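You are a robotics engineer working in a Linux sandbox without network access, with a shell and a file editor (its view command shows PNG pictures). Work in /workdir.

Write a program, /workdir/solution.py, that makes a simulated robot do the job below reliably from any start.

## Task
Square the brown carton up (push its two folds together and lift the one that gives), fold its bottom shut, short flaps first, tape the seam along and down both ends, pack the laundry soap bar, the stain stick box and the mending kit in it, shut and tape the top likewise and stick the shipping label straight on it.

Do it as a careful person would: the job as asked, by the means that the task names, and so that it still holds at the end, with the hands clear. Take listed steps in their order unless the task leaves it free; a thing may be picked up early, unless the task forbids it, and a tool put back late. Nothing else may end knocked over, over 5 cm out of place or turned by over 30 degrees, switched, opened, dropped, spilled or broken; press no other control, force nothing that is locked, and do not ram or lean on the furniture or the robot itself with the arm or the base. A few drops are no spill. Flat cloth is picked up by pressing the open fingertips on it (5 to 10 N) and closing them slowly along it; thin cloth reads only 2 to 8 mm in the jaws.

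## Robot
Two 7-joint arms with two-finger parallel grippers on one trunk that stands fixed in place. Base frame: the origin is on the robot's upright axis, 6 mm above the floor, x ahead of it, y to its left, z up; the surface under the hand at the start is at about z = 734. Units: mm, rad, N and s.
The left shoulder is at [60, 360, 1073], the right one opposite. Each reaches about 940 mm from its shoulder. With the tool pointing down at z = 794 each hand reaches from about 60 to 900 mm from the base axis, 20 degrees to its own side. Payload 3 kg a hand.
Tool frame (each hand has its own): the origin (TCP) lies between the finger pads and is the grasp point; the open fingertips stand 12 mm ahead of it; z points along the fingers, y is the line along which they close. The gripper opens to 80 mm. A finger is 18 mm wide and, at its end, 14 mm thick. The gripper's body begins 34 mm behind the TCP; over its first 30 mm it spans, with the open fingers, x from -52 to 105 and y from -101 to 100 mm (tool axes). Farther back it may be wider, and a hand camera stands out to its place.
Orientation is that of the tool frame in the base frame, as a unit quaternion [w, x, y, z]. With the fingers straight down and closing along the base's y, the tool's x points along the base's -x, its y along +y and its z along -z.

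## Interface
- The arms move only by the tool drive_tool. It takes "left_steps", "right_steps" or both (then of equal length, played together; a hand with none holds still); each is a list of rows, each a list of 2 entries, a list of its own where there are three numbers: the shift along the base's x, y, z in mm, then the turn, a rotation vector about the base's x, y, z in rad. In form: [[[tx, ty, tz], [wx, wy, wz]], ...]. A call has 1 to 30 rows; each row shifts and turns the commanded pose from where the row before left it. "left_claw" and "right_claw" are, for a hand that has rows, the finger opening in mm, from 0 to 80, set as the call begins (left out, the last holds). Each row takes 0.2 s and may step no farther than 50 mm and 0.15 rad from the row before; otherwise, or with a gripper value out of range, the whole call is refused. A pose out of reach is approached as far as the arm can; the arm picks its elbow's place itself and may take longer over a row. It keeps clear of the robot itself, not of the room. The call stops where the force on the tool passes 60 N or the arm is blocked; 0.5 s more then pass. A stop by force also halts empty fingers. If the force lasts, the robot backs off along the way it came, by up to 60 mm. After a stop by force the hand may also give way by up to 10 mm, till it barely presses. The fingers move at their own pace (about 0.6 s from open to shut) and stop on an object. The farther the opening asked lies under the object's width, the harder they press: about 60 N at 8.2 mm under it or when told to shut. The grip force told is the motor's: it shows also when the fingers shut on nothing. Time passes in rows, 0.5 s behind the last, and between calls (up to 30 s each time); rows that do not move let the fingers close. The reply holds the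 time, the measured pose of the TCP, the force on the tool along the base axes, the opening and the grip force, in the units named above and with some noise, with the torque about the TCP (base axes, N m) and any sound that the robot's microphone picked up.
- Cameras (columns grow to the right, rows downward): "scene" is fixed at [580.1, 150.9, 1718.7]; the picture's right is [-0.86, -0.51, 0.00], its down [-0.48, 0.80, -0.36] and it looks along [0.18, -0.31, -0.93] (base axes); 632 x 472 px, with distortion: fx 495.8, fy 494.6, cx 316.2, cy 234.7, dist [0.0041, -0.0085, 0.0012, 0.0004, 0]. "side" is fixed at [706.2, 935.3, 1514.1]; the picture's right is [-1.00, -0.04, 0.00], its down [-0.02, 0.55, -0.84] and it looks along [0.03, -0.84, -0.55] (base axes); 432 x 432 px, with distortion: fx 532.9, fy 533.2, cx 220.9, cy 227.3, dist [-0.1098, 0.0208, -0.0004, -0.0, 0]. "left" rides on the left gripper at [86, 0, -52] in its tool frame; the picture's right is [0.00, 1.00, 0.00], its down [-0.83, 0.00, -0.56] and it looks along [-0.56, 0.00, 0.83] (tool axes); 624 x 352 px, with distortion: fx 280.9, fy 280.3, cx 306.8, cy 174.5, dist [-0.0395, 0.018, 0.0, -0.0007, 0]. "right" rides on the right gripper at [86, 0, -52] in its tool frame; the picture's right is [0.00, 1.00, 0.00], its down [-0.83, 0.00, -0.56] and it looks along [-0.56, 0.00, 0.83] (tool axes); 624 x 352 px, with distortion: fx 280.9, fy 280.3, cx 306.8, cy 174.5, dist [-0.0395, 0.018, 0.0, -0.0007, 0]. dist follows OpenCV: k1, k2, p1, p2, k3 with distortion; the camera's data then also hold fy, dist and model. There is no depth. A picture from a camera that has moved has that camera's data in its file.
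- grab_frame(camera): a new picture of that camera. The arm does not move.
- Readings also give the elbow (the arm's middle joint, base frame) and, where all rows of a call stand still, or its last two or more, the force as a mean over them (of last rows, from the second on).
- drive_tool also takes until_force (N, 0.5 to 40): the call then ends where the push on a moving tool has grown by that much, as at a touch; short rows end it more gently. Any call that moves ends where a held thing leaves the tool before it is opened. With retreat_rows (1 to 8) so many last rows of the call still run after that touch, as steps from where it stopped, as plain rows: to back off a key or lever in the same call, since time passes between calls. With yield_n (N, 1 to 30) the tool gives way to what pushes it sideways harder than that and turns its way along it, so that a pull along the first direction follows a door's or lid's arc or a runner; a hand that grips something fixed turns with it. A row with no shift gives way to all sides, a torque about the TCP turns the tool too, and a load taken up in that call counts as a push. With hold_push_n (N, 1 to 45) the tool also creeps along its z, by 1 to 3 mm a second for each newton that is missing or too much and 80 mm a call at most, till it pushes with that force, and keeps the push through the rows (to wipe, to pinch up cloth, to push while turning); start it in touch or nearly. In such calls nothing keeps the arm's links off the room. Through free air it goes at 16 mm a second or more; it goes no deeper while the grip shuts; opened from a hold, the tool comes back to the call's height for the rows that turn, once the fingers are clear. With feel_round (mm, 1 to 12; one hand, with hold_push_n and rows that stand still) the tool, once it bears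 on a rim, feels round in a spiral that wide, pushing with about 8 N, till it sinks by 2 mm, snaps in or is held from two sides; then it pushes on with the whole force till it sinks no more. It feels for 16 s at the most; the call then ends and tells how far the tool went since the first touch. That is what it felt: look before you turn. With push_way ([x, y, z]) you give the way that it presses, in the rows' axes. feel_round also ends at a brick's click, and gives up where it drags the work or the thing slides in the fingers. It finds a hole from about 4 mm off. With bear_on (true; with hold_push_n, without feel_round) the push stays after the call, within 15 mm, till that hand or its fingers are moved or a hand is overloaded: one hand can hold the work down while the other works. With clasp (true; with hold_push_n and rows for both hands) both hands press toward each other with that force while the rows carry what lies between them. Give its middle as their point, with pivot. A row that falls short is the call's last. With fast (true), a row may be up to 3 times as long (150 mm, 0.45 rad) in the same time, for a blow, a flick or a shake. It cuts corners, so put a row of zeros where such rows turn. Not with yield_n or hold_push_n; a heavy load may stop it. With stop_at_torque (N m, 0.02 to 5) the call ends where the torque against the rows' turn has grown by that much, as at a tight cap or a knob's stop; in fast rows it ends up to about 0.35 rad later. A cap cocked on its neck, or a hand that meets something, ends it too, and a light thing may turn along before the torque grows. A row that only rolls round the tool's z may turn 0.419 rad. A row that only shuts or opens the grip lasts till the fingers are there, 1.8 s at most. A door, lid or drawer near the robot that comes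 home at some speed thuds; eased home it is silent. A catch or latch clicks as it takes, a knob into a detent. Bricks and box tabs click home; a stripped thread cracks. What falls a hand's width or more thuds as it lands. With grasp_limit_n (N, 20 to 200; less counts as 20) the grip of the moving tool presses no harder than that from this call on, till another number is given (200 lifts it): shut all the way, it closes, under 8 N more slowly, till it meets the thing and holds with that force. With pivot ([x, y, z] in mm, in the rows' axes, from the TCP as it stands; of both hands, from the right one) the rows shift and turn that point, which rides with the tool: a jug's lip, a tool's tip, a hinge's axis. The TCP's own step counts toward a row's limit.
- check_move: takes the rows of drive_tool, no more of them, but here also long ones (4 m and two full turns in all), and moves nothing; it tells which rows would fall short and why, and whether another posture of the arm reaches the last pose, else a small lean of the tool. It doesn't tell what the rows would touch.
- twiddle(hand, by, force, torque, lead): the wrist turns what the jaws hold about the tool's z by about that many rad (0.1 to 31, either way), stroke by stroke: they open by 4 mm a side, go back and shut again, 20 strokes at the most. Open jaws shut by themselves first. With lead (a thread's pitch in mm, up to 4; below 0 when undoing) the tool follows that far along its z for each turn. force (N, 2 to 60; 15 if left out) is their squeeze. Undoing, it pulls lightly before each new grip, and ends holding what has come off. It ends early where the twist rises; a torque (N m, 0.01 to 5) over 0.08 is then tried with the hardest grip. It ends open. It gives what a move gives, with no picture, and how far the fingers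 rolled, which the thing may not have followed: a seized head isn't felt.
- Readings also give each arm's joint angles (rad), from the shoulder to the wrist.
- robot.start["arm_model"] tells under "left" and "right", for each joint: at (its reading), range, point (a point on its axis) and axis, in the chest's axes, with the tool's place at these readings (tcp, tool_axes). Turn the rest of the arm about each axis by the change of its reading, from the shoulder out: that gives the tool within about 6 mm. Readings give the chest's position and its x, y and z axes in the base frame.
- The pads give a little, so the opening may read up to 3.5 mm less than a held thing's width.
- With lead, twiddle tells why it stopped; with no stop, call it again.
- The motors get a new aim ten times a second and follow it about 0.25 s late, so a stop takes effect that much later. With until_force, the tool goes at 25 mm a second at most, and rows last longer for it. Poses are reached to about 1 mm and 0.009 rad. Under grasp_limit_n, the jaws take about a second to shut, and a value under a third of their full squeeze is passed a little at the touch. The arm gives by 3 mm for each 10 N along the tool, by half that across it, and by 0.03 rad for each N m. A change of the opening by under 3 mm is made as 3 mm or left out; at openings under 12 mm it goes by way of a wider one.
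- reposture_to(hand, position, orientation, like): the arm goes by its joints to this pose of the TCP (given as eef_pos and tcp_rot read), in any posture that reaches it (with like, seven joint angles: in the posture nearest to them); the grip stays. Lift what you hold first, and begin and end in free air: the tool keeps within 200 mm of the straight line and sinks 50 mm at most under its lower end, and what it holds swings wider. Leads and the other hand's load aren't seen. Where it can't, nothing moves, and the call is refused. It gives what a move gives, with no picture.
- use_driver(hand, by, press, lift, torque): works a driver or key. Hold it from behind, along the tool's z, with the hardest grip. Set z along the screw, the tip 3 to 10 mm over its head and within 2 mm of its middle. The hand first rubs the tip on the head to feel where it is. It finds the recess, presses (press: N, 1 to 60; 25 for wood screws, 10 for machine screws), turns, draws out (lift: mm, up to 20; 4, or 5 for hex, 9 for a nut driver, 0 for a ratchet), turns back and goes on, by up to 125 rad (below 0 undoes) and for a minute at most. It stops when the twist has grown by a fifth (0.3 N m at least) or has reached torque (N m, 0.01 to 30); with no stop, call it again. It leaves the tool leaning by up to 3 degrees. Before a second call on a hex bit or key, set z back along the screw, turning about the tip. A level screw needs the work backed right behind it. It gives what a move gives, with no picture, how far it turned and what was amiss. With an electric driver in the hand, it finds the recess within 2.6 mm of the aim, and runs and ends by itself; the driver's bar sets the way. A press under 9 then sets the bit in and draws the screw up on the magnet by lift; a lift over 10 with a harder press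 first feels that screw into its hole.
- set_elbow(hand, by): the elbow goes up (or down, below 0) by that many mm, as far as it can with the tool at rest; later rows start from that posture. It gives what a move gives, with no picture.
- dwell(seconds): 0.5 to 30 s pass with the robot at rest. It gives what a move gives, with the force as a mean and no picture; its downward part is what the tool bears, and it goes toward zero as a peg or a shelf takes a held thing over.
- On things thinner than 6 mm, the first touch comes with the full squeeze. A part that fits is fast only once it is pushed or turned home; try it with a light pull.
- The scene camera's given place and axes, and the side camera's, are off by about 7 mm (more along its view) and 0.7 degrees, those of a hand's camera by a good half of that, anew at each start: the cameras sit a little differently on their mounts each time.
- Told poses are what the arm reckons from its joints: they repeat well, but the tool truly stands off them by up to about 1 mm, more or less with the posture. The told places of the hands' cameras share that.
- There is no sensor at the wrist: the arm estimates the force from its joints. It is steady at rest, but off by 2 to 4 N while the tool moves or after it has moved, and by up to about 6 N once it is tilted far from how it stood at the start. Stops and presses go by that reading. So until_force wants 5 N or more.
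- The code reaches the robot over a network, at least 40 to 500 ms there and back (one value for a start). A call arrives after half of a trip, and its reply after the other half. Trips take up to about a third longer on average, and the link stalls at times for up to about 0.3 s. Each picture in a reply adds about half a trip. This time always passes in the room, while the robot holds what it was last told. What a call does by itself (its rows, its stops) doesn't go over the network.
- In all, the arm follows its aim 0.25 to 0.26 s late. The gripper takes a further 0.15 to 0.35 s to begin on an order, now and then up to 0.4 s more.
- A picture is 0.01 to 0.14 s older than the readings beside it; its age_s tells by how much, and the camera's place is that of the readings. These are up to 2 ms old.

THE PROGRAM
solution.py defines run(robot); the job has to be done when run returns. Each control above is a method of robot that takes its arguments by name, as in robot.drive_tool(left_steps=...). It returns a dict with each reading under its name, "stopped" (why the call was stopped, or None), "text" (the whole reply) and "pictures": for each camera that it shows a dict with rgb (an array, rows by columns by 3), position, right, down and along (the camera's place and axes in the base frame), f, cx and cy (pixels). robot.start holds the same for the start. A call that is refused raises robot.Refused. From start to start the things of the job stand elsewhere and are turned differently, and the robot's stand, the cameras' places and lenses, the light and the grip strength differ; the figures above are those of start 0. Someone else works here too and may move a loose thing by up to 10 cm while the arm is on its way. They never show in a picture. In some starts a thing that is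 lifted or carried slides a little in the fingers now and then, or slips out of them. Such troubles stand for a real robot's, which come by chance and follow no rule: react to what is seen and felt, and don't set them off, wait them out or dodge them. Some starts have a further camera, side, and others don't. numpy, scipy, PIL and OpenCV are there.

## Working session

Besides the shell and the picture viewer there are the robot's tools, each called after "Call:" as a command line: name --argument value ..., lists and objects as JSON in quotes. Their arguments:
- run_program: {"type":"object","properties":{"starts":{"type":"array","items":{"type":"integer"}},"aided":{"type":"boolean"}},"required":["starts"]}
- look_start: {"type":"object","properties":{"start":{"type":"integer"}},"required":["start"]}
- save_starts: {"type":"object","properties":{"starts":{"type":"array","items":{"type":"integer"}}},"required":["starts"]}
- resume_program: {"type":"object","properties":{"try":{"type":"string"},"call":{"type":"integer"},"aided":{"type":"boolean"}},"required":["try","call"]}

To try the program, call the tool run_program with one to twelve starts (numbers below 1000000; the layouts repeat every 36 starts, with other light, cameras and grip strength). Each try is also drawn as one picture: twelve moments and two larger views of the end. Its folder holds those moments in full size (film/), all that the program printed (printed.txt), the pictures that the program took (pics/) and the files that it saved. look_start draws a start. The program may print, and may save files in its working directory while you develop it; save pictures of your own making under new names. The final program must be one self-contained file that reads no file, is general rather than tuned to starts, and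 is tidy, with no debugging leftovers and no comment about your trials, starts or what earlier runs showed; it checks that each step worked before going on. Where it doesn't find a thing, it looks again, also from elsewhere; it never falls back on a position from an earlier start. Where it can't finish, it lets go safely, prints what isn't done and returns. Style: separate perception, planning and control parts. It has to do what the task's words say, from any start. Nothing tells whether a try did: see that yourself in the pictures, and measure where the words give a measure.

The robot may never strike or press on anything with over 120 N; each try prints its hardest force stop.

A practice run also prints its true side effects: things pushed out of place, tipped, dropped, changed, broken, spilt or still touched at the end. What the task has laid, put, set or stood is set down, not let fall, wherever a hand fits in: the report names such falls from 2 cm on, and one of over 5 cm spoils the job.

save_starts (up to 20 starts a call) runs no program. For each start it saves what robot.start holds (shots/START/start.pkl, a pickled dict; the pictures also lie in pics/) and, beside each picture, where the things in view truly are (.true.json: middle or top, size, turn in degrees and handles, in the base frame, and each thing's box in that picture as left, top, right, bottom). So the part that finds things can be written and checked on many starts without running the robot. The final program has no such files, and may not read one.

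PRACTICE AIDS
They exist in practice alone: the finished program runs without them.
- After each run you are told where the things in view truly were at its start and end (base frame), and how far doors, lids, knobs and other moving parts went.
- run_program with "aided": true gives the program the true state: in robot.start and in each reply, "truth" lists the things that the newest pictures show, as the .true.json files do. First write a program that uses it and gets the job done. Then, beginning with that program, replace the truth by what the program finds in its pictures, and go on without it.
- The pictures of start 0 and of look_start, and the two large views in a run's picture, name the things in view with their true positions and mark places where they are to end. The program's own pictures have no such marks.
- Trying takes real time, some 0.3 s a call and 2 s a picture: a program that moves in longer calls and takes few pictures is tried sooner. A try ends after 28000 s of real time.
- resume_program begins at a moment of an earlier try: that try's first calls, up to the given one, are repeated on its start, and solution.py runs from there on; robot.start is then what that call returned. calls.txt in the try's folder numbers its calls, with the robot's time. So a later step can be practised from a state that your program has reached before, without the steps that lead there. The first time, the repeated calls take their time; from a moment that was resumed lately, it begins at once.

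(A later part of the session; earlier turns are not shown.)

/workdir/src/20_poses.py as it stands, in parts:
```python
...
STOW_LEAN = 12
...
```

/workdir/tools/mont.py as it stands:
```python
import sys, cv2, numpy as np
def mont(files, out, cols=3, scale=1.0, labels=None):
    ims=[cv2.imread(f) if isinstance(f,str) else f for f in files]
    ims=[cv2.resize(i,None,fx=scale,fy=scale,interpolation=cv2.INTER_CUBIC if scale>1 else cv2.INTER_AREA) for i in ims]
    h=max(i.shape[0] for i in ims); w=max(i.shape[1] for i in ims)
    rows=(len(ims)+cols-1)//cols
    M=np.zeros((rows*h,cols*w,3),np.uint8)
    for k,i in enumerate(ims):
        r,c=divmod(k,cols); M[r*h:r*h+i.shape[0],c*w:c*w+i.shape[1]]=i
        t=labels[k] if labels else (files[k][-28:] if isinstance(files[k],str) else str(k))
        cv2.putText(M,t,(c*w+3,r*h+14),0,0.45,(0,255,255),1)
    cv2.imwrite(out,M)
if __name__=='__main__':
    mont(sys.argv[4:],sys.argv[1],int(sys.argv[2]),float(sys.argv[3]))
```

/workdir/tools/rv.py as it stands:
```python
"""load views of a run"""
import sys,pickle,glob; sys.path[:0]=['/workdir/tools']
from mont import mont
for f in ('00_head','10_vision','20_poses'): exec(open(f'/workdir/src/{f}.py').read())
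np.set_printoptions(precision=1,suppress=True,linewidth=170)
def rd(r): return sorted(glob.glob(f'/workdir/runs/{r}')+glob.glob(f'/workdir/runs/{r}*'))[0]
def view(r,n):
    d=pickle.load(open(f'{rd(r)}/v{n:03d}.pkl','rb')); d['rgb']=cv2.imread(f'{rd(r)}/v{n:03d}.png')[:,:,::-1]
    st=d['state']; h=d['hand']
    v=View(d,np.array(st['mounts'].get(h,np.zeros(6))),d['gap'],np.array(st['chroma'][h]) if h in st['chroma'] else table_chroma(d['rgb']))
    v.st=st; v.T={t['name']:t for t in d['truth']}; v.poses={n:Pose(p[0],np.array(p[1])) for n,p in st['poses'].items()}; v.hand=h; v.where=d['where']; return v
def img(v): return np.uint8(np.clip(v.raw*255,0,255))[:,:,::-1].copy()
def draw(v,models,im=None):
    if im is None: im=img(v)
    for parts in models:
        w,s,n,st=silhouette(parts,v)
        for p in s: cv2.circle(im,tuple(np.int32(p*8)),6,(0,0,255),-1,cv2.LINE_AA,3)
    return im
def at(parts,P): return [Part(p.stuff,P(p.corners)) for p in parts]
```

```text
truly, at the start (base frame, mm): brown carton middle [583.0, 7.0, 751.0], turned -93.0 degrees; laundry soap bar middle [420.0, 140.0, 766.0], turned -88.0 degrees; brown carton inside top [539.0, 9.0, 838.0], turned -93.0 degrees; stain stick box middle [450.0, 238.0, 767.0], turned 16.0 degrees; mending kit middle [571.0, 213.0, 763.0], turned -86.0 degrees; shipping label middle [675.0, 251.0, 824.0], turned -109.0 degrees; brown carton back wall middle [575.0, -163.0, 761.0], turned to 178.0 degrees (shut 90.0, open 0.0); brown carton back top flap middle [668.0, -168.0, 761.0], turned to 0.0 degrees (shut 90.0, open 0.0); brown carton right wall middle [573.0, -198.0, 754.0], turned to 2.0 degrees (shut 90.0, open 0.0); brown carton back bottom flap middle [481.0, -158.0, 761.0], turned to 0.0 degrees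 (shut 90.0, open 0.0); brown carton right top flap middle [663.0, -202.0, 754.0], turned to -0.0 degrees (shut 90.0, open 0.0); brown carton front top flap middle [677.0, 2.0, 751.0], turned to 0.0 degrees (shut 90.0, open 0.0); brown carton right bottom flap middle [483.0, -193.0, 754.0], turned to -0.0 degrees (shut 90.0, open 0.0); brown carton left wall middle [585.0, 42.0, 758.0], turned to 2.0 degrees (shut 90.0, open 0.0); brown carton left top flap middle [675.0, 37.0, 758.0], turned to 0.0 degrees (shut 90.0, open 0.0); brown carton front bottom flap middle [490.0, 12.0, 751.0], turned to 0.0 degrees (shut 90.0, open 0.0)
truly, at the end (base frame, mm): brown carton middle [755.0, -98.0, 802.0], turned -90.0 degrees; laundry soap bar middle [420.0, 140.0, 766.0], turned -88.0 degrees; brown carton inside top [669.0, -97.0, 757.0], turned -90.0 degrees; stain stick box middle [636.0, -124.0, 773.0], turned 1.0 degrees; mending kit middle [571.0, 213.0, 763.0], turned -86.0 degrees; shipping label middle [675.0, 251.0, 824.0], turned -109.0 degrees; label feeder middle [700.0, 243.0, 787.0], turned -109.0 degrees; brown carton left top flap middle [669.0, 21.0, 892.0], turned to 0.2 degrees (shut 90.0, open 0.0); brown carton left wall middle [669.0, 21.0, 802.0], turned to 87.8 degrees (shut 90.0, open 0.0)
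truly, parts that move: brown carton back wall turns from 90 (shut) to 0 (open) degrees: 178 at the start, 45 to 178 on the way, 92.2 at the end; brown carton back top flap turns from 90 (shut) to 0 (open) degrees: 0 at the start, -0.1 to 2.1 on the way, -0.1 at the end; brown carton right wall turns from 90 (shut) to 0 (open) degrees: 2 at the start, 2 to 135 on the way, 87.8 at the end; brown carton back bottom flap turns from 90 (shut) to 0 (open) degrees: 0 at the start, 0 to 90.3 on the way, 90.2 at the end; brown carton right top flap turns from 90 (shut) to 0 (open) degrees: -0 at the start, -0 to -0 on the way, 0 at the end; brown carton front top flap turns from 90 (shut) to 0 (open) degrees: 0 at the start, 0 to 1.9 on the way, 1.4 at the end; brown carton right bottom flap turns from 90 (shut) to 0 (open) degrees: -0 at the start, -0 to 151.1 on the way, 89.9 at the end; brown carton left wall turns from 90 (shut) to 0 (open) degrees: 2 at the start, 2 to 135 on the way, 87.8 at the end
FAILED step 7 call 376: Failure the stain stick box was not found sim 830s real 845s

start 25: the program ran to its end; ended at 869 s after 349 calls; force stops 0; side effects: none; picture: runs/072_start25/film.png
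truly, at the start (base frame, mm): brown carton middle [630.0, 7.0, 740.0], turned -85.0 degrees; laundry soap bar middle [494.0, 198.0, 756.0], turned 176.0 degrees; brown carton inside top [586.0, 3.0, 827.0], turned -85.0 degrees; stain stick box middle [582.0, 287.0, 757.0], turned 175.0 degrees; mending kit middle [612.0, 192.0, 753.0], turned -120.0 degrees; shipping label middle [766.0, 282.0, 814.0], turned -67.0 degrees; label feeder middle [790.0, 292.0, 776.0], turned -67.0 degrees; brown carton back wall middle [646.0, -162.0, 750.0], turned to 178.0 degrees (shut 90.0, open 0.0); brown carton right wall middle [649.0, -197.0, 743.0], turned to 2.0 degrees (shut 90.0, open 0.0); brown carton back top flap middle [740.0, -153.0, 750.0], turned to 0.0 degrees (shut 90.0, open 0.0); brown carton back bottom flap middle [553.0, -171.0, 750.0], turned to 0.0 degrees (shut 90.0, open 0.0); brown carton right bottom flap middle [560.0, -205.0, 743.0], turned to -0.0 degrees (shut 90.0, open 0.0); blue tape gun middle [675.0, -357.0, 768.0], turned 30.0 degrees; brown carton front top flap middle [724.0, 16.0, 740.0], turned to 0.0 degrees (shut 90.0, open 0.0); brown carton left wall middle [627.0, 42.0, 747.0], turned to 2.0 degrees (shut 90.0, open 0.0); brown carton front bottom flap middle [537.0, -1.0, 740.0], turned to 0.0 degrees (shut 90.0, open 0.0)
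truly, at the end (base frame, mm): brown carton middle [702.0, -144.0, 875.0], turned -18.0 degrees; laundry soap bar middle [494.0, 198.0, 756.0], turned 176.0 degrees; brown carton inside top [730.0, -61.0, 920.0], turned -18.0 degrees; stain stick box middle [582.0, 287.0, 757.0], turned 175.0 degrees; mending kit middle [612.0, 192.0, 753.0], turned -120.0 degrees; shipping label middle [766.0, 282.0, 814.0], turned -67.0 degrees; brown carton right bottom flap middle [807.0, -86.0, 921.0], turned to 91.4 degrees (shut 90.0, open 0.0); brown carton back bottom flap middle [749.0, -22.0, 926.0], turned to 90.3 degrees (shut 90.0, open 0.0); brown carton right wall middle [848.0, -101.0, 875.0], turned to 88.0 degrees (shut 90.0, open 0.0); brown carton front bottom flap middle [716.0, -103.0, 926.0], turned to 90.2 degrees (shut 90.0, open 0.0); brown carton back wall middle [763.0, 19.0, 875.0], turned to 92.0 degrees (shut 90.0, open 0.0); brown carton left bottom flap middle [657.0, -39.0, 921.0], turned to 91.4 degrees (shut 90.0, open 0.0); brown carton right top flap middle [847.0, -101.0, 785.0], turned to 1.2 degrees (shut 90.0, open 0.0); brown carton left wall middle [617.0, -23.0, 875.0], turned to 88.0 degrees (shut 90.0, open 0.0); brown carton back top flap middle [763.0, 19.0, 781.0], turned to 0.2 degrees (shut 90.0, open 0.0); brown carton front top flap middle [702.0, -143.0, 781.0], turned to 1.2 degrees (shut 90.0, open 0.0)
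truly, parts that move: brown carton back wall turns from 90 (shut) to 0 (open) degrees: 178 at the start, 45 to 178 on the way, 92 at the end; brown carton right wall turns from 90 (shut) to 0 (open) degrees: 2 at the start, 2 to 135 on the way, 88 at the end; brown carton back top flap turns from 90 (shut) to 0 (open) degrees: 0 at the start, -1.1 to 1.2 on the way, 0.2 at the end; brown carton back bottom flap turns from 90 (shut) to 0 (open) degrees: 0 at the start, 0 to 90.3 on the way, 90.3 at the end; brown carton right bottom flap turns from 90 (shut) to 0 (open) degrees: -0 at the start, -0 to 152.7 on the way, 91.4 at the end; brown carton front top flap turns from 90 (shut) to 0 (open) degrees: 0 at the start, -0.1 to 2.6 on the way, 1.2 at the end; brown carton left wall turns from 90 (shut) to 0 (open) degrees: 2 at the start, 2 to 135 on the way, 88 at the end; brown carton front bottom flap turns from 90 (shut) to 0 (open) degrees: 0 at the start, 0 to 90.4 on the way, 90.2 at the end
FAILED step 5 call 349: Failure the tape does not cover the seam and both ends sim 868s real 1028s

start 16: the program ran to its end; ended at 1364 s after 629 calls; force stops 0; side effects: none; picture: runs/072_start16/film.png
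truly, at the start (base frame, mm): brown carton middle [715.0, -144.0, 741.0], turned -78.0 degrees; laundry soap bar middle [643.0, 62.0, 756.0], turned 47.0 degrees; brown carton inside top [671.0, -154.0, 828.0], turned -78.0 degrees; stain stick box middle [641.0, 171.0, 757.0], turned 6.0 degrees; mending kit middle [746.0, 176.0, 753.0], turned -84.0 degrees; shipping label middle [852.0, 167.0, 815.0], turned -84.0 degrees; brown carton back bottom flap middle [659.0, -330.0, 751.0], turned to 0.0 degrees (shut 90.0, open 0.0); brown carton right bottom flap middle [670.0, -364.0, 744.0], turned to -0.0 degrees (shut 90.0, open 0.0); brown carton front bottom flap middle [623.0, -164.0, 741.0], turned to 0.0 degrees (shut 90.0, open 0.0); brown carton back wall middle [751.0, -310.0, 751.0], turned to 178.0 degrees (shut 90.0, open 0.0); brown carton left bottom flap middle [619.0, -129.0, 748.0], turned to 0.0 degrees (shut 90.0, open 0.0); brown carton left wall middle [707.0, -110.0, 748.0], turned to 2.0 degrees (shut 90.0, open 0.0); brown carton back top flap middle [842.0, -291.0, 751.0], turned to 0.0 degrees (shut 90.0, open 0.0); brown carton front top flap middle [806.0, -125.0, 741.0], turned to 0.0 degrees (shut 90.0, open 0.0); brown carton left top flap middle [795.0, -91.0, 748.0], turned to 0.0 degrees (shut 90.0, open 0.0); blue tape gun middle [815.0, -531.0, 768.0], turned 16.0 degrees
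truly, at the end (base frame, mm): brown carton middle [697.0, -180.0, 792.0], turned 160.0 degrees; laundry soap bar middle [740.0, -121.0, 762.0], turned 70.0 degrees; brown carton inside top [726.0, -99.0, 747.0], turned 160.0 degrees; stain stick box middle [691.0, -120.0, 763.0], turned 70.0 degrees; mending kit middle [707.0, -134.0, 795.0], turned 71.0 degrees; shipping label middle [709.0, -52.0, 844.0], turned -114.0 degrees; label feeder middle [890.0, 169.0, 777.0], turned -84.0 degrees; brown carton back wall middle [750.0, -15.0, 792.0], turned to 92.2 degrees (shut 90.0, open 0.0); brown carton back top flap middle [735.0, -56.0, 842.0], turned to 90.3 degrees (shut 90.0, open 0.0); brown carton right top flap middle [650.0, -69.0, 838.0], turned to 91.2 degrees (shut 90.0, open 0.0); brown carton left top flap middle [797.0, -126.0, 838.0], turned to 91.1 degrees (shut 90.0, open 0.0); brown carton back bottom flap middle [735.0, -56.0, 741.0], turned to 90.0 degrees (shut 90.0, open 0.0); brown carton right wall middle [609.0, -56.0, 792.0], turned to 87.8 degrees (shut 90.0, open 0.0); brown carton front top flap middle [711.0, -140.0, 842.0], turned to 90.2 degrees (shut 90.0, open 0.0); brown carton left wall middle [838.0, -139.0, 792.0], turned to 87.8 degrees (shut 90.0, open 0.0); brown carton left bottom flap middle [797.0, -126.0, 745.0], turned to 89.7 degrees (shut 90.0, open 0.0)
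truly, parts that move: brown carton back bottom flap turns from 90 (shut) to 0 (open) degrees: 0 at the start, -0.2 to 90.3 on the way, 90 at the end; brown carton right bottom flap turns from 90 (shut) to 0 (open) degrees: -0 at the start, -0 to 152.4 on the way, 89.8 at the end; brown carton front bottom flap turns from 90 (shut) to 0 (open) degrees: 0 at the start, -0.3 to 90.3 on the way, 90 at the end; brown carton back wall turns from 90 (shut) to 0 (open) degrees: 178 at the start, 45 to 178 on the way, 92.2 at the end; brown carton left bottom flap turns from 90 (shut) to 0 (open) degrees: 0 at the start, 0 to 152.1 on the way, 89.7 at the end; brown carton left wall turns from 90 (shut) to 0 (open) degrees: 2 at the start, 2 to 135 on the way, 87.8 at the end; brown carton back top flap turns from 90 (shut) to 0 (open) degrees: 0 at the start, -0.3 to 90.3 on the way, 90.3 at the end; brown carton front top flap turns from 90 (shut) to 0 (open) degrees: 0 at the start, 0 to 90.3 on the way, 90.2 at the end
FAILED step 11 call 629: Failure the shipping label was not found sim 1364s real 1369s

start 17: the program ran to its end; ended at 368 s after 124 calls; force stops 0; side effects: parcel front bottom is still touched; picture: runs/072_start17/film.png
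truly, at the start (base frame, mm): brown carton middle [715.0, -206.0, 750.0], turned -91.0 degrees; laundry soap bar middle [643.0, -35.0, 765.0], turned -176.0 degrees; brown carton inside top [671.0, -205.0, 837.0], turned -91.0 degrees; stain stick box middle [560.0, 68.0, 766.0], turned -13.0 degrees; mending kit middle [737.0, 10.0, 762.0], turned -88.0 degrees; shipping label middle [851.0, 14.0, 823.0], turned -72.0 degrees; brown carton back bottom flap middle [618.0, -374.0, 760.0], turned to 0.0 degrees (shut 90.0, open 0.0); brown carton front bottom flap middle [622.0, -204.0, 750.0], turned to 0.0 degrees (shut 90.0, open 0.0); brown carton left bottom flap middle [626.0, -169.0, 757.0], turned to 0.0 degrees (shut 90.0, open 0.0); brown carton right bottom flap middle [621.0, -409.0, 753.0], turned to -0.0 degrees (shut 90.0, open 0.0); label feeder middle [876.0, 22.0, 786.0], turned -72.0 degrees; brown carton back wall middle [711.0, -376.0, 760.0], turned to 178.0 degrees (shut 90.0, open 0.0); brown carton left wall middle [716.0, -171.0, 757.0], turned to 2.0 degrees (shut 90.0, open 0.0); brown carton right wall middle [711.0, -411.0, 753.0], turned to 2.0 degrees (shut 90.0, open 0.0)
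truly, at the end (base frame, mm): brown carton middle [662.0, -385.0, 919.0], turned -25.0 degrees; laundry soap bar middle [643.0, -35.0, 765.0], turned -176.0 degrees; brown carton inside top [688.0, -299.0, 957.0], turned -25.0 degrees; stain stick box middle [560.0, 68.0, 766.0], turned -13.0 degrees; mending kit middle [737.0, 10.0, 762.0], turned -88.0 degrees; shipping label middle [851.0, 14.0, 823.0], turned -72.0 degrees; brown carton front bottom flap middle [640.0, -360.0, 1006.0], turned to 11.5 degrees (shut 90.0, open 0.0); brown carton left bottom flap middle [622.0, -270.0, 934.0], turned to 89.8 degrees (shut 90.0, open 0.0); brown carton right bottom flap middle [758.0, -330.0, 985.0], turned to 91.0 degrees (shut 90.0, open 0.0); brown carton back bottom flap middle [718.0, -214.0, 1001.0], turned to 0.4 degrees (shut 90.0, open 0.0); brown carton left wall middle [599.0, -260.0, 875.0], turned to 87.7 degrees (shut 90.0, open 0.0); brown carton right wall middle [807.0, -357.0, 956.0], turned to 87.7 degrees (shut 90.0, open 0.0); brown carton back wall middle [744.0, -232.0, 912.0], turned to 92.3 degrees (shut 90.0, open 0.0); brown carton front top flap middle [688.0, -404.0, 831.0], turned to -1.1 degrees (shut 90.0, open 0.0); brown carton left top flap middle [625.0, -278.0, 791.0], turned to 2.5 degrees (shut 90.0, open 0.0); brown carton back top flap middle [765.0, -259.0, 826.0], turned to 13.8 degrees (shut 90.0, open 0.0)
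truly, parts that move: brown carton back bottom flap turns from 90 (shut) to 0 (open) degrees: 0 at the start, 0 to 0.4 on the way, 0.4 at the end; brown carton front bottom flap turns from 90 (shut) to 0 (open) degrees: 0 at the start, -0.2 to 11.5 on the way, 11.5 at the end; brown carton left bottom flap turns from 90 (shut) to 0 (open) degrees: 0 at the start, 0 to 149.5 on the way, 89.8 at the end; brown carton right bottom flap turns from 90 (shut) to 0 (open) degrees: -0 at the start, -0.1 to 151.4 on the way, 91 at the end; brown carton back wall turns from 90 (shut) to 0 (open) degrees: 178 at the start, 45 to 178 on the way, 92.3 at the end; brown carton left wall turns from 90 (shut) to 0 (open) degrees: 2 at the start, 2 to 135 on the way, 87.7 at the end; brown carton right wall turns from 90 (shut) to 0 (open) degrees: 2 at the start, 2 to 135 on the way, 87.7 at the end; brown carton back top flap turns from 90 (shut) to 0 (open) degrees: 0 at the start, 0 to 13.8 on the way, 13.8 at the end
FAILED step 4 call 124: Slipped stopped in row 27 (right hand): the held thing left the tool; the commanded pose is now the measured one sim 368s real 367s

start 18: the program ran to its end; ended at 580 s after 230 calls; force stops 0; side effects: none; picture: runs/072_start18/film.png
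truly, at the start (base frame, mm): brown carton middle [677.0, -153.0, 742.0], turned -90.0 degrees; laundry soap bar middle [595.0, 46.0, 758.0], turned 0.0 degrees; brown carton inside top [632.0, -154.0, 829.0], turned -90.0 degrees; stain stick box middle [595.0, 126.0, 759.0], turned 0.0 degrees; mending kit middle [703.0, 74.0, 755.0], turned 86.0 degrees; shipping label middle [805.0, 102.0, 816.0], turned -90.0 degrees; brown carton back bottom flap middle [584.0, -324.0, 752.0], turned to 0.0 degrees (shut 90.0, open 0.0); brown carton back wall middle [678.0, -323.0, 752.0], turned to 178.0 degrees (shut 90.0, open 0.0); brown carton front bottom flap middle [583.0, -154.0, 742.0], turned to 0.0 degrees (shut 90.0, open 0.0); brown carton left bottom flap middle [586.0, -119.0, 749.0], turned to 0.0 degrees (shut 90.0, open 0.0); brown carton left wall middle [676.0, -118.0, 749.0], turned to 2.0 degrees (shut 90.0, open 0.0); brown carton back top flap middle [772.0, -323.0, 752.0], turned to 0.0 degrees (shut 90.0, open 0.0); brown carton front top flap middle [770.0, -153.0, 742.0], turned to 0.0 degrees (shut 90.0, open 0.0); brown carton left top flap middle [766.0, -118.0, 749.0], turned to 0.0 degrees (shut 90.0, open 0.0); blue tape gun middle [704.0, -589.0, 770.0], turned 10.0 degrees; label feeder middle [831.0, 103.0, 778.0], turned -90.0 degrees
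truly, at the end (base frame, mm): brown carton middle [630.0, -326.0, 877.0], turned -1.0 degrees; laundry soap bar middle [595.0, 46.0, 758.0], turned 0.0 degrees; brown carton inside top [631.0, -240.0, 922.0], turned -1.0 degrees; stain stick box middle [595.0, 126.0, 759.0], turned 0.0 degrees; mending kit middle [703.0, 74.0, 755.0], turned 86.0 degrees; shipping label middle [805.0, 102.0, 816.0], turned -90.0 degrees; brown carton back bottom flap middle [638.0, -188.0, 954.0], turned to 53.4 degrees (shut 90.0, open 0.0); brown carton right bottom flap middle [713.0, -239.0, 924.0], turned to 90.5 degrees (shut 90.0, open 0.0); brown carton front bottom flap middle [631.0, -292.0, 954.0], turned to 53.4 degrees (shut 90.0, open 0.0); brown carton back wall middle [639.0, -153.0, 877.0], turned to 92.3 degrees (shut 90.0, open 0.0); brown carton left bottom flap middle [556.0, -240.0, 923.0], turned to 90.7 degrees (shut 90.0, open 0.0); brown carton left wall middle [513.0, -238.0, 877.0], turned to 87.7 degrees (shut 90.0, open 0.0); brown carton back top flap middle [639.0, -153.0, 783.0], turned to 0.6 degrees (shut 90.0, open 0.0); brown carton front top flap middle [630.0, -325.0, 783.0], turned to 1.3 degrees (shut 90.0, open 0.0); brown carton left top flap middle [513.0, -238.0, 787.0], turned to -0.0 degrees (shut 90.0, open 0.0); leaflet middle [1066.0, -237.0, 873.0], turned -88.0 degrees
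truly, parts that move: brown carton back bottom flap turns from 90 (shut) to 0 (open) degrees: 0 at the start, -0.3 to 90.3 on the way, 53.4 at the end; brown carton back wall turns from 90 (shut) to 0 (open) degrees: 178 at the start, 45 to 178 on the way, 92.3 at the end; brown carton front bottom flap turns from 90 (shut) to 0 (open) degrees: 0 at the start, -0.2 to 90.3 on the way, 53.4 at the end; brown carton left bottom flap turns from 90 (shut) to 0 (open) degrees: 0 at the start, 0 to 151.1 on the way, 90.7 at the end; brown carton left wall turns from 90 (shut) to 0 (open) degrees: 2 at the start, 2 to 135 on the way, 87.7 at the end; brown carton back top flap turns from 90 (shut) to 0 (open) degrees: 0 at the start, -0.5 to 1.5 on the way, 0.6 at the end; brown carton front top flap turns from 90 (shut) to 0 (open) degrees: 0 at the start, 0 to 2.9 on the way, 1.3 at the end; brown carton left top flap turns from 90 (shut) to 0 (open) degrees: 0 at the start, 0 to 0 on the way, -0 at the end
FAILED step 5 call 230: Failure the tape gun was not found sim 580s real 665s

start 19: the program ran to its end; ended at 903 s after 404 calls; force stops 0; side effects: none; picture: runs/072_start19/film.png
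truly, at the start (base frame, mm): brown carton middle [691.0, -92.0, 750.0], turned -96.0 degrees; laundry soap bar middle [641.0, 93.0, 766.0], turned -50.0 degrees; brown carton inside top [646.0, -87.0, 837.0], turned -96.0 degrees; stain stick box middle [641.0, 195.0, 767.0], turned -6.0 degrees; mending kit middle [745.0, 179.0, 763.0], turned -96.0 degrees; shipping label middle [847.0, 147.0, 824.0], turned -96.0 degrees; brown carton back bottom flap middle [579.0, -251.0, 760.0], turned to 0.0 degrees (shut 90.0, open 0.0); brown carton back wall middle [673.0, -261.0, 760.0], turned to 178.0 degrees (shut 90.0, open 0.0); brown carton back top flap middle [766.0, -271.0, 760.0], turned to 0.0 degrees (shut 90.0, open 0.0); brown carton front bottom flap middle [598.0, -82.0, 750.0], turned to 0.0 degrees (shut 90.0, open 0.0); brown carton left bottom flap middle [605.0, -48.0, 757.0], turned to 0.0 degrees (shut 90.0, open 0.0); brown carton left wall middle [695.0, -57.0, 757.0], turned to 2.0 degrees (shut 90.0, open 0.0); blue tape gun middle [668.0, -528.0, 778.0], turned 4.0 degrees; brown carton front top flap middle [784.0, -102.0, 750.0], turned to 0.0 degrees (shut 90.0, open 0.0); brown carton left top flap middle [784.0, -67.0, 757.0], turned to 0.0 degrees (shut 90.0, open 0.0); label feeder middle [873.0, 145.0, 786.0], turned -96.0 degrees
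truly, at the end (base frame, mm): brown carton middle [782.0, -203.0, 801.0], turned -90.0 degrees; laundry soap bar middle [678.0, -229.0, 772.0], turned -179.0 degrees; brown carton inside top [696.0, -203.0, 756.0], turned -90.0 degrees; stain stick box middle [662.0, -184.0, 773.0], turned 1.0 degrees; mending kit middle [745.0, 179.0, 763.0], turned -96.0 degrees; shipping label middle [847.0, 147.0, 824.0], turned -96.0 degrees; brown carton left top flap middle [695.0, -84.0, 891.0], turned to -0.0 degrees (shut 90.0, open 0.0); label feeder middle [873.0, 145.0, 786.0], turned -96.0 degrees; brown carton left wall middle [695.0, -84.0, 801.0], turned to 87.9 degrees (shut 90.0, open 0.0); brown carton back top flap middle [609.0, -210.0, 895.0], turned to -0.0 degrees (shut 90.0, open 0.0); brown carton left bottom flap middle [697.0, -128.0, 754.0], turned to 89.9 degrees (shut 90.0, open 0.0); brown carton front top flap middle [781.0, -203.0, 895.0], turned to 1.4 degrees (shut 90.0, open 0.0)
truly, parts that move: brown carton back bottom flap turns from 90 (shut) to 0 (open) degrees: 0 at the start, -0.2 to 90.3 on the way, 90.2 at the end; brown carton back wall turns from 90 (shut) to 0 (open) degrees: 178 at the start, 45 to 178 on the way, 92.1 at the end; brown carton back top flap turns from 90 (shut) to 0 (open) degrees: 0 at the start, -0.9 to 4.2 on the way, -0 at the end; brown carton front bottom flap turns from 90 (shut) to 0 (open) degrees: 0 at the start, -0.2 to 90.3 on the way, 90.2 at the end; brown carton left bottom flap turns from 90 (shut) to 0 (open) degrees: 0 at the start, 0 to 151.9 on the way, 89.9 at the end; brown carton left wall turns from 90 (shut) to 0 (open) degrees: 2 at the start, 2 to 135 on the way, 87.9 at the end; brown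 carton front top flap turns from 90 (shut) to 0 (open) degrees: 0 at the start, -0.3 to 4.4 on the way, 1.4 at the end; brown carton left top flap turns from 90 (shut) to 0 (open) degrees: 0 at the start, 0 to 0 on the way, -0 at the end
FAILED step 7 call 404: Failure the stain stick box was not found sim 903s real 972s

start 20: the program ran to its end; ended at 1231 s after 584 calls; force stops 0; side effects: none; picture: runs/072_start20/film.png
truly, at the start (base frame, mm): brown carton middle [647.0, -159.0, 747.0], turned -111.0 degrees; laundry soap bar middle [532.0, 41.0, 762.0], turned 91.0 degrees; brown carton inside top [605.0, -143.0, 834.0], turned -111.0 degrees; stain stick box middle [518.0, 137.0, 763.0], turned 0.0 degrees; mending kit middle [644.0, 127.0, 759.0], turned -11.0 degrees; shipping label middle [764.0, 94.0, 821.0], turned -108.0 degrees; brown carton back bottom flap middle [499.0, -285.0, 757.0], turned to 0.0 degrees (shut 90.0, open 0.0); brown carton back wall middle [587.0, -318.0, 757.0], turned to 178.0 degrees (shut 90.0, open 0.0); brown carton right bottom flap middle [490.0, -319.0, 750.0], turned to -0.0 degrees (shut 90.0, open 0.0); brown carton right wall middle [574.0, -351.0, 750.0], turned to 2.0 degrees (shut 90.0, open 0.0); brown carton front bottom flap middle [559.0, -126.0, 747.0], turned to 0.0 degrees (shut 90.0, open 0.0); brown carton left bottom flap middle [575.0, -94.0, 754.0], turned to 0.0 degrees (shut 90.0, open 0.0); brown carton back top flap middle [675.0, -351.0, 757.0], turned to 0.0 degrees (shut 90.0, open 0.0); brown carton left wall middle [659.0, -126.0, 754.0], turned to 2.0 degrees (shut 90.0, open 0.0); brown carton right top flap middle [659.0, -382.0, 750.0], turned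 to -0.0 degrees (shut 90.0, open 0.0); brown carton front top flap middle [735.0, -192.0, 747.0], turned to 0.0 degrees (shut 90.0, open 0.0)
truly, at the end (base frame, mm): brown carton middle [560.0, -385.0, 798.0], turned -170.0 degrees; laundry soap bar middle [516.0, -282.0, 768.0], turned 101.0 degrees; brown carton inside top [546.0, -299.0, 753.0], turned -170.0 degrees; stain stick box middle [559.0, -263.0, 769.0], turned -79.0 degrees; mending kit middle [541.0, -258.0, 801.0], turned 101.0 degrees; shipping label middle [532.0, -257.0, 850.0], turned -80.0 degrees; brown carton right top flap middle [464.0, -311.0, 844.0], turned to 90.8 degrees (shut 90.0, open 0.0); brown carton front top flap middle [553.0, -342.0, 848.0], turned to 90.2 degrees (shut 90.0, open 0.0); brown carton right wall middle [422.0, -320.0, 798.0], turned to 87.8 degrees (shut 90.0, open 0.0); blue tape gun middle [628.0, -590.0, 774.0], turned 27.0 degrees; brown carton back top flap middle [532.0, -257.0, 848.0], turned to 90.2 degrees (shut 90.0, open 0.0); brown carton right bottom flap middle [464.0, -311.0, 751.0], turned to 89.7 degrees (shut 90.0, open 0.0)
truly, parts that move: brown carton back bottom flap turns from 90 (shut) to 0 (open) degrees: 0 at the start, 0 to 90.3 on the way, 90 at the end; brown carton back wall turns from 90 (shut) to 0 (open) degrees: 178 at the start, 45 to 178 on the way, 92.2 at the end; brown carton right bottom flap turns from 90 (shut) to 0 (open) degrees: -0 at the start, -0 to 152.4 on the way, 89.7 at the end; brown carton right wall turns from 90 (shut) to 0 (open) degrees: 2 at the start, 2 to 135 on the way, 87.8 at the end; brown carton front bottom flap turns from 90 (shut) to 0 (open) degrees: 0 at the start, -0.2 to 90.3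 on the way, 90 at the end; brown carton left bottom flap turns from 90 (shut) to 0 (open) degrees: 0 at the start, 0 to 151.6 on the way, 89.7 at the end; brown carton back top flap turns from 90 (shut) to 0 (open) degrees: 0 at the start, 0 to 90.3 on the way, 90.2 at the end; brown carton left wall turns from 90 (shut) to 0 (open) degrees: 2 at the start, 2 to 135 on the way, 87.8 at the end
ALL DONE sim 1231s real 1293s

start 21: the program ran to its end; ended at 783 s after 300 calls; force stops 0; side effects: none; picture: runs/072_start21/film.png
truly, at the start (base frame, mm): brown carton middle [631.0, -192.0, 745.0], turned -100.0 degrees; laundry soap bar middle [496.0, 2.0, 760.0], turned -180.0 degrees; brown carton inside top [587.0, -184.0, 832.0], turned -100.0 degrees; stain stick box middle [488.0, 76.0, 761.0], turned -10.0 degrees; mending kit middle [629.0, -2.0, 757.0], turned 115.0 degrees; shipping label middle [747.0, 76.0, 819.0], turned -80.0 degrees; label feeder middle [772.0, 80.0, 781.0], turned -80.0 degrees; brown carton back bottom flap middle [510.0, -344.0, 755.0], turned to 0.0 degrees (shut 90.0, open 0.0); brown carton back wall middle [603.0, -359.0, 755.0], turned to 178.0 degrees (shut 90.0, open 0.0); brown carton right bottom flap middle [508.0, -379.0, 748.0], turned to -0.0 degrees (shut 90.0, open 0.0); brown carton right wall middle [597.0, -394.0, 748.0], turned to 2.0 degrees (shut 90.0, open 0.0); brown carton front bottom flap middle [538.0, -176.0, 745.0], turned to 0.0 degrees (shut 90.0, open 0.0); brown carton left bottom flap middle [548.0, -142.0, 752.0], turned to 0.0 degrees (shut 90.0, open 0.0); brown carton left wall middle [637.0, -157.0, 752.0], turned to 2.0 degrees (shut 90.0, open 0.0); brown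 carton back top flap middle [695.0, -375.0, 755.0], turned to 0.0 degrees (shut 90.0, open 0.0); brown carton right top flap middle [686.0, -409.0, 748.0], turned to -0.0 degrees (shut 90.0, open 0.0)
truly, at the end (base frame, mm): brown carton middle [545.0, -185.0, 880.0], turned -169.0 degrees; laundry soap bar middle [496.0, 2.0, 760.0], turned -180.0 degrees; brown carton inside top [561.0, -270.0, 925.0], turned -169.0 degrees; stain stick box middle [488.0, 76.0, 761.0], turned -10.0 degrees; mending kit middle [629.0, -2.0, 757.0], turned 115.0 degrees; shipping label middle [747.0, 76.0, 819.0], turned -80.0 degrees; brown carton left bottom flap middle [637.0, -255.0, 925.0], turned to 92.7 degrees (shut 90.0, open 0.0); brown carton left wall middle [680.0, -247.0, 880.0], turned to 89.2 degrees (shut 90.0, open 0.0); brown carton front bottom flap middle [553.0, -227.0, 930.0], turned to 90.3 degrees (shut 90.0, open 0.0); brown carton back bottom flap middle [567.0, -313.0, 930.0], turned to 90.3 degrees (shut 90.0, open 0.0); brown carton back wall middle [575.0, -356.0, 880.0], turned to 90.8 degrees (shut 90.0, open 0.0); brown carton left top flap middle [680.0, -247.0, 790.0], turned to 0.0 degrees (shut 90.0, open 0.0); brown carton right bottom flap middle [483.0, -285.0, 926.0], turned to 90.8 degrees (shut 90.0, open 0.0); brown carton front top flap middle [545.0, -185.0, 786.0], turned to 0.1 degrees (shut 90.0, open 0.0); brown carton back top flap middle [575.0, -355.0, 786.0], turned to 1.5 degrees (shut 90.0, open 0.0); brown carton right wall middle [440.0, -293.0, 880.0], turned to 89.2 degrees (shut 90.0, open 0.0)
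truly, parts that move: brown carton back bottom flap turns from 90 (shut) to 0 (open) degrees: 0 at the start, 0 to 90.4 on the way, 90.3 at the end; brown carton back wall turns from 90 (shut) to 0 (open) degrees: 178 at the start, 45 to 178 on the way, 90.8 at the end; brown carton right bottom flap turns from 90 (shut) to 0 (open) degrees: -0 at the start, -0 to 151.2 on the way, 90.8 at the end; brown carton right wall turns from 90 (shut) to 0 (open) degrees: 2 at the start, 2 to 135 on the way, 89.2 at the end; brown carton front bottom flap turns from 90 (shut) to 0 (open) degrees: 0 at the start, -0.1 to 90.4 on the way, 90.3 at the end; brown carton left bottom flap turns from 90 (shut) to 0 (open) degrees: 0 at the start, 0 to 154.5 on the way, 92.7 at the end; brown carton left wall turns from 90 (shut) to 0 (open) degrees: 2 at the start, 2 to 135 on the way, 89.2 at the end; brown carton back top flap turns from 90 (shut) to 0 (open) degrees: 0 at the start, -0.1 to 2.6 on the way, 1.5 at the end
FAILED step 5 call 300: Failure the tape does not cover the seam and both ends sim 782s real 901s

start 23: the program ran to its end; ended at 30 s after 16 calls; force stops 0; side effects: none; picture: runs/072_start23/film.png
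truly, at the start (base frame, mm): brown carton middle [722.0, -30.0, 749.0], turned -89.0 degrees; laundry soap bar middle [685.0, 180.0, 764.0], turned 99.0 degrees; brown carton inside top [677.0, -31.0, 836.0], turned -89.0 degrees; stain stick box middle [727.0, 282.0, 765.0], turned 25.0 degrees; mending kit middle [770.0, 171.0, 761.0], turned -107.0 degrees; shipping label middle [902.0, 270.0, 822.0], turned -90.0 degrees; brown carton back bottom flap middle [631.0, -201.0, 759.0], turned to 0.0 degrees (shut 90.0, open 0.0); brown carton right bottom flap middle [636.0, -236.0, 752.0], turned to -0.0 degrees (shut 90.0, open 0.0); brown carton back wall middle [725.0, -200.0, 759.0], turned to 178.0 degrees (shut 90.0, open 0.0); brown carton front bottom flap middle [628.0, -31.0, 749.0], turned to 0.0 degrees (shut 90.0, open 0.0); brown carton left bottom flap middle [631.0, 4.0, 756.0], turned to 0.0 degrees (shut 90.0, open 0.0); brown carton back top flap middle [819.0, -198.0, 759.0], turned to 0.0 degrees (shut 90.0, open 0.0); brown carton left wall middle [721.0, 5.0, 756.0], turned to 2.0 degrees (shut 90.0, open 0.0); brown carton front top flap middle [816.0, -28.0, 749.0], turned to 0.0 degrees (shut 90.0, open 0.0); brown carton left top flap middle [811.0, 7.0, 756.0], turned to 0.0 degrees (shut 90.0, open 0.0); blue tape gun middle [871.0, -404.0, 776.0], turned -10.0 degrees
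truly, at the end (base frame, mm): brown carton middle [722.0, -30.0, 749.0], turned -89.0 degrees; laundry soap bar middle [685.0, 180.0, 764.0], turned 99.0 degrees; brown carton inside top [677.0, -31.0, 836.0], turned -89.0 degrees; stain stick box middle [727.0, 282.0, 765.0], turned 25.0 degrees; mending kit middle [770.0, 171.0, 761.0], turned -107.0 degrees; shipping label middle [902.0, 270.0, 822.0], turned -90.0 degrees; brown carton left bottom flap middle [631.0, 4.0, 756.0], turned to 0.0 degrees (shut 90.0, open 0.0); brown carton front bottom flap middle [628.0, -31.0, 749.0], turned to 0.0 degrees (shut 90.0, open 0.0); brown carton left wall middle [721.0, 5.0, 756.0], turned to 2.0 degrees (shut 90.0, open 0.0); brown carton left top flap middle [811.0, 7.0, 756.0], turned to 0.0 degrees (shut 90.0, open 0.0); brown carton front top flap middle [816.0, -28.0, 749.0], turned to 0.0 degrees (shut 90.0, open 0.0); label feeder middle [928.0, 270.0, 785.0], turned -90.0 degrees; brown carton back bottom flap middle [631.0, -201.0, 759.0], turned to 0.0 degrees (shut 90.0, open 0.0)
truly, parts that move: brown carton back bottom flap turns from 90 (shut) to 0 (open) degrees: 0 at the start, 0 to 0 on the way, 0 at the end; brown carton right bottom flap turns from 90 (shut) to 0 (open) degrees: -0 at the start, -0 to -0 on the way, -0 at the end; brown carton back wall turns from 90 (shut) to 0 (open) degrees: 178 at the start, 178 to 178 on the way, 178 at the end; brown carton front bottom flap turns from 90 (shut) to 0 (open) degrees: 0 at the start, 0 to 0 on the way, 0 at the end; brown carton left bottom flap turns from 90 (shut) to 0 (open) degrees: 0 at the start, 0 to 0 on the way, 0 at the end; brown carton back top flap turns from 90 (shut) to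 0 (open) degrees: 0 at the start, 0 to 0 on the way, 0 at the end; brown carton left wall turns from 90 (shut) to 0 (open) degrees: 2 at the start, 2 to 2 on the way, 2 at the end; brown carton front top flap turns from 90 (shut) to 0 (open) degrees: 0 at the start, 0 to 0 on the way, 0 at the end
FAILED step 0 call 16: Failure the table was not felt sim 30s real 47s
```

```bash
cd /workdir
N=8 ./lg 072_start23 '^\[13\]'; for s in 15 21 25 14 20 16 19 1; do echo "-- $s"; grep '!!\|tape_cover' runs/072_start$s/log.txt | cut -c1-70 | tr '\n' ';' | sed 's/  */ /g'; echo; done
```

```text
[13] 24s _cross |l 522,210,798 F0,-2,3 g14.2 |r 379,-601,1081 F0,1,-0
[14] 25s travel |l 523,210,798 F-1,-2,2 g14.2 |r 380,-600,1081 F-0,-0,-1
[15] 26s _touch_table |l 522,210,776 F-1,-1,-0 g14.2
[16] 30s _touch_table |l 522,210,740 F1,-1,1 g14.2
  !! Failure the table was not felt
FAILED step 0 call 16: Failure the table was not felt
<run_path>.Failure: the table was not felt

-- 15
 tape_cover -> (1.00 0.00 1.00) ; tape_cover -> (1.00 0.00 1.00) ; tape_cover -> (1.00 0.00 1.00) ; !! Failure the tape was not cut; tape_cover -> (1.00 1.00 0.00) ; !! Failure the tape does not cover the seam and both ends;
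-- 21
 tape_cover -> (1.00 0.00 1.00) ; !! Failure the tape was not cut; tape_cover -> (1.00 0.00 1.00) ; !! Slipped stopped in row 8 (right hand): the held thing left the to; tape_cover -> (1.00 0.00 1.00) ; !! Failure the tape does not take; tape_cover -> (1.00 0.00 1.00) ; !! Failure the tape does not cover the seam and both ends;
-- 25
 tape_cover -> (1.00 1.00 0.00) ; tape_cover -> (1.00 1.00 0.00) ; tape_cover -> (1.00 1.00 0.00) ; tape_cover -> (1.00 1.00 0.00) ; !! Failure the tape does not cover the seam and both ends;
-- 14
 !! Slipped stopped in row 20 (right hand): the held thing left the t; tape_cover -> (1.00 1.00 1.00) ; !! Slipped stopped in row 4 (right hand): the held thing left the to; !! Slipped stopped in row 17 (right hand): the held thing left the t; tape_cover -> (1.00 1.00 1.00) ;
-- 20
 tape_cover -> (1.00 1.00 1.00) ; tape_cover -> (1.00 1.00 1.00) ;
-- 16
 tape_cover -> (1.00 1.00 1.00) ; tape_cover -> (1.00 1.00 1.00) ; !! Failure the shipping label was not found;
-- 19
 tape_cover -> (1.00 0.00 1.00) ; !! Failure the tape was not cut; tape_cover -> (1.00 1.00 1.00) ; !! Failure the stain stick box was not found;
-- 1
 !! Slipped stopped in row 5 (right hand): the held thing left the to; tape_cover -> (1.00 1.00 1.00) ; !! Failure the stain stick box was not found;
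```

```bash
cd /workdir && cat tools/ends.py; sed -n '/^def tape_cover/,$p' src/10_vision.py; grep -B12 -m1 tape_cover runs/072_start19/log.txt | grep PIC | cut -c1-30;  grep -B12 -m1 tape_cover runs/072_start25/log.txt | grep PIC | cut -c1-30; N=26 ./lg 072_start19 'run_tape' 'set_down'
```

```text
"""ends.py run:n[:h] ... -> rectified visible end walls and top"""
import sys; sys.path[:0]=['/workdir/tools']
from rv import *
def rect(v,C,h):
    out=[]
    for s in (-1,1):
        g=C(np.stack(np.meshgrid([s*124.],np.arange(-95,95,1.),np.arange(h+8,h-112,-1.),indexing='ij'),-1)[0].transpose(1,0,2))
        im=np.uint8(np.clip(v.at(v.raw,g),0,1)**.6*255)[:,:,::-1].copy()
        if s*C.local(v.camera.p)[0]>135:
            d=C.R[:,0]*s; cv2.putText(im,f'{v.n} {np.degrees(np.arctan2(d[1],d[0])):.0f}',(2,12),0,.45,(0,255,255),1); out.append(im)
    return out
ims=[]
for a in sys.argv[1:]:
    r,n,*h=a.split(':'); v=view(r,int(n)); v.n=n; h=float(h[0]) if h else SHUT_HEIGHT
    t=v.T['brown carton']; y=rad(t['yaw']); P=v.poses[CARTON]
    cs=[flat(t['centre'][0]-s*87*np.sin(y),t['centre'][1]+s*87*np.cos(y),v.st['table'],y) for s in (1,-1)]
    ims+=rect(v,min(cs,key=lambda c:np.linalg.norm(c.p-P.p)),h)
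while len(ims)%6: ims.append(0*ims[0])
cv2.imwrite('/tmp/m.png',np.vstack([np.hstack(ims[k:k+6]) for k in range(0,len(ims),6)]))
def tape_cover(views, carton, height):
    """The shares of the seam and of the top of each end whose tint, in some view, differs from the card beside them."""
    def stands_out(view, grid, normal):
        colours = np.log(view.at(view.rgb, grid) + .02)
        orange = colours[..., 0] - colours[..., 2]
        gain = np.median(orange[:, abs(across) < 20], 1) - np.median(orange[:, abs(across) > 20], 1)
        facing = unit(view.camera.p - grid.mean((0, 1))) @ carton.R @ normal > .3
        return (np.abs(gain) > .15) & (view.at(view.seen, grid).min(1) > .99) & facing

    across = np.r_[-62:-40:3, -12:13:3, 41:63:3]
    lines = [(Z, (-115, 0, height), (115, 0, height))] + [
        (end * X, (end * HALF_LONG, 0, height - 12), (end * HALF_LONG, 0, height - 34)) for end in (-1, 1)]
    grids = [(carton(np.linspace(first, last, 24)[:, None] + across[:, None] * Y), normal) for normal, first, last in lines]
    return [np.any([stands_out(view, grid, normal) for view in views], 0).mean() for grid, normal in grids]


def morph(image, operation, width):
    return cv2.morphologyEx(np.float32(image), operation, cv2.getStructuringElement(cv2.MORPH_ELLIPSE, (width, width)))


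def patches(mask, grid):
    """The grid's points in each solid patch of the mask, the largest patch first."""
    count, labels = cv2.connectedComponents(np.uint8(morph(morph(mask, cv2.MORPH_CLOSE, 7), cv2.MORPH_OPEN, 9)))
    return sorted((grid[labels == label] for label in range(1, count)), key=len, reverse=True)


def seen_in_carton(name, view, carton):
    """Where a view into the open carton shows that good: points 2 mm apart, in the carton's frame.

    The boxes differ from the card by their hue, the soap by being a sharply bright patch of its own shape.
    """
    def shaped_like_soap(points):
        short, long = sorted(cv2.minAreaRect(np.float32(points[:, :2]))[1])
        return 26 < short < 60 and 80 < long < 110 and 4 * len(points) > .85 * short * long

    grid = np.stack(np.meshgrid(np.arange(-120, 121, 2.), np.arange(-90, 91, 2.), [42]), -1)[:, :, 0]
    red, green, blue = np.moveaxis(np.log(view.at(view.rgb, carton(grid)) + .03), -1, 0)
    masks = {STICK: green > red + .1, KIT: np.minimum(blue, red + .3) > green + .1}
    if name == SOAP:
        warm = morph(masks[STICK] | masks[KIT], cv2.MORPH_CLOSE, 15) == 0
        found = [patch for level in np.median(red) + np.arange(.2, 1.5, .05)
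                 for patch in patches(warm & (red > level), grid) if shaped_like_soap(patch)]
        found = [patch for patch in found if sum(np.linalg.norm(other.mean(0) - patch.mean(0)) < 8 for other in found) > 4]
    else:
        found = [patch for patch in patches(masks[name], grid) if len(patch) > 250]
    return found[0] if found else grid[0, :0]
[154] snap<look PIC left carto
[155] snap<look PIC right cart
[158] snap<look PIC right cart
[162] snap<look PIC right cart
[193] snap<look PIC left carto
[194] snap<look PIC right cart
[197] snap<look PIC right cart
[200] snap<look PIC right cart
[122] 336s run_tape |r 627,-548,869 F-0,-0,-4 g22.1/22.9
[123] 342s _cross |r 754,-306,1076 F-1,-1,-7 g22.1/23.2
[124] 343s travel |r 754,-305,1076 F-1,-1,-7 g22.1/23.6
[125] 347s roll |r 842,-102,1076 F-1,0,-6 g22.1/23.0
[126] 348s roll |r 842,-102,1076 F-1,0,-6 g22.1/22.6
[127] 350s roll |r 829,-101,1077 F-0,1,-6 g22.1/23.0
[128] 351s roll |r 827,-101,1076 F1,1,-6 g22.1/23.3
[129] 352s roll |r 826,-102,1077 F3,0,-7 g22.1/23.3
[130] 353s roll |r 823,-101,1078 F3,-1,-6 g22.1/23.1
[131] 355s roll |r 822,-101,1076 F3,-0,-6 g22.1/22.8 heard: rip
[132] 361s roll |r 746,-94,1128 F3,-0,-4 g22.1/22.9 heard: rip, rip
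[133] 365s roll |r 699,-89,1129 F-0,-0,3 g23.1/23.0
[134] 369s run_tape |l 649,-9,977 F1,-1,-0
[135] 372s run_tape |l 649,-9,952 F-2,1,16
[136] 378s roll |r 452,-66,1105 F0,0,0 g23.1/23.4 heard: rip, rip, rip, rip, rip
[137] 379s roll |r 452,-66,1105 F0,0,0 g23.1/23.0
[138] 383s roll |r 423,-64,1087 F-0,0,-5 g22.4/23.1 heard: rip
[139] 384s roll |r 428,-64,1082 F-4,1,-5 g22.8/22.6
[140] 389s roll |r 407,-63,1018 F-4,0,-6 g24.1/23.0
[141] 393s roll |r 442,-67,1049 F-6,1,-3 g24.1/23.9 heard: snap
[142] 395s roll |r 421,-65,1065 F-0,-1,-6 g24.1/23.0
[143] 400s roll |r 555,-289,1099 F-2,1,-6 g22.1/23.0
[144] 405s _cross |r 627,-551,830 F0,1,-2 g22.1/22.6
[145] 406s travel |r 627,-551,831 F1,1,-2 g22.1/23.3
[176] 463s run_tape |r 635,-550,868 F0,1,-3 g22.1/23.1
[177] 469s _cross |r 759,-304,1075 F-1,-0,-5 g22.1/22.6
```

```bash
cd /workdir && for d in runs/072_*; do echo -n "${d##*start}:$(grep -o 'g22\.[0-9]/[0-9]*' $d/log.txt | head -1 | cut -d/ -f2) "; done; echo; n21=$(grep -B12 -m1 tape_cover runs/072_start21/log.txt | grep PIC | cut -c2-4 | tr '\n' ' '); echo $n21; ./py tools/mont.py /tmp/m.png 2 1 runs/072_start19/v{158,162}.png runs/072_start25/v{197,200}.png
```

```text
1:57 14:30 15:26 16:40 17: 18:19 19:23 20:38 21:22 23: 25:53 3:38 
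155 156 159 163
```

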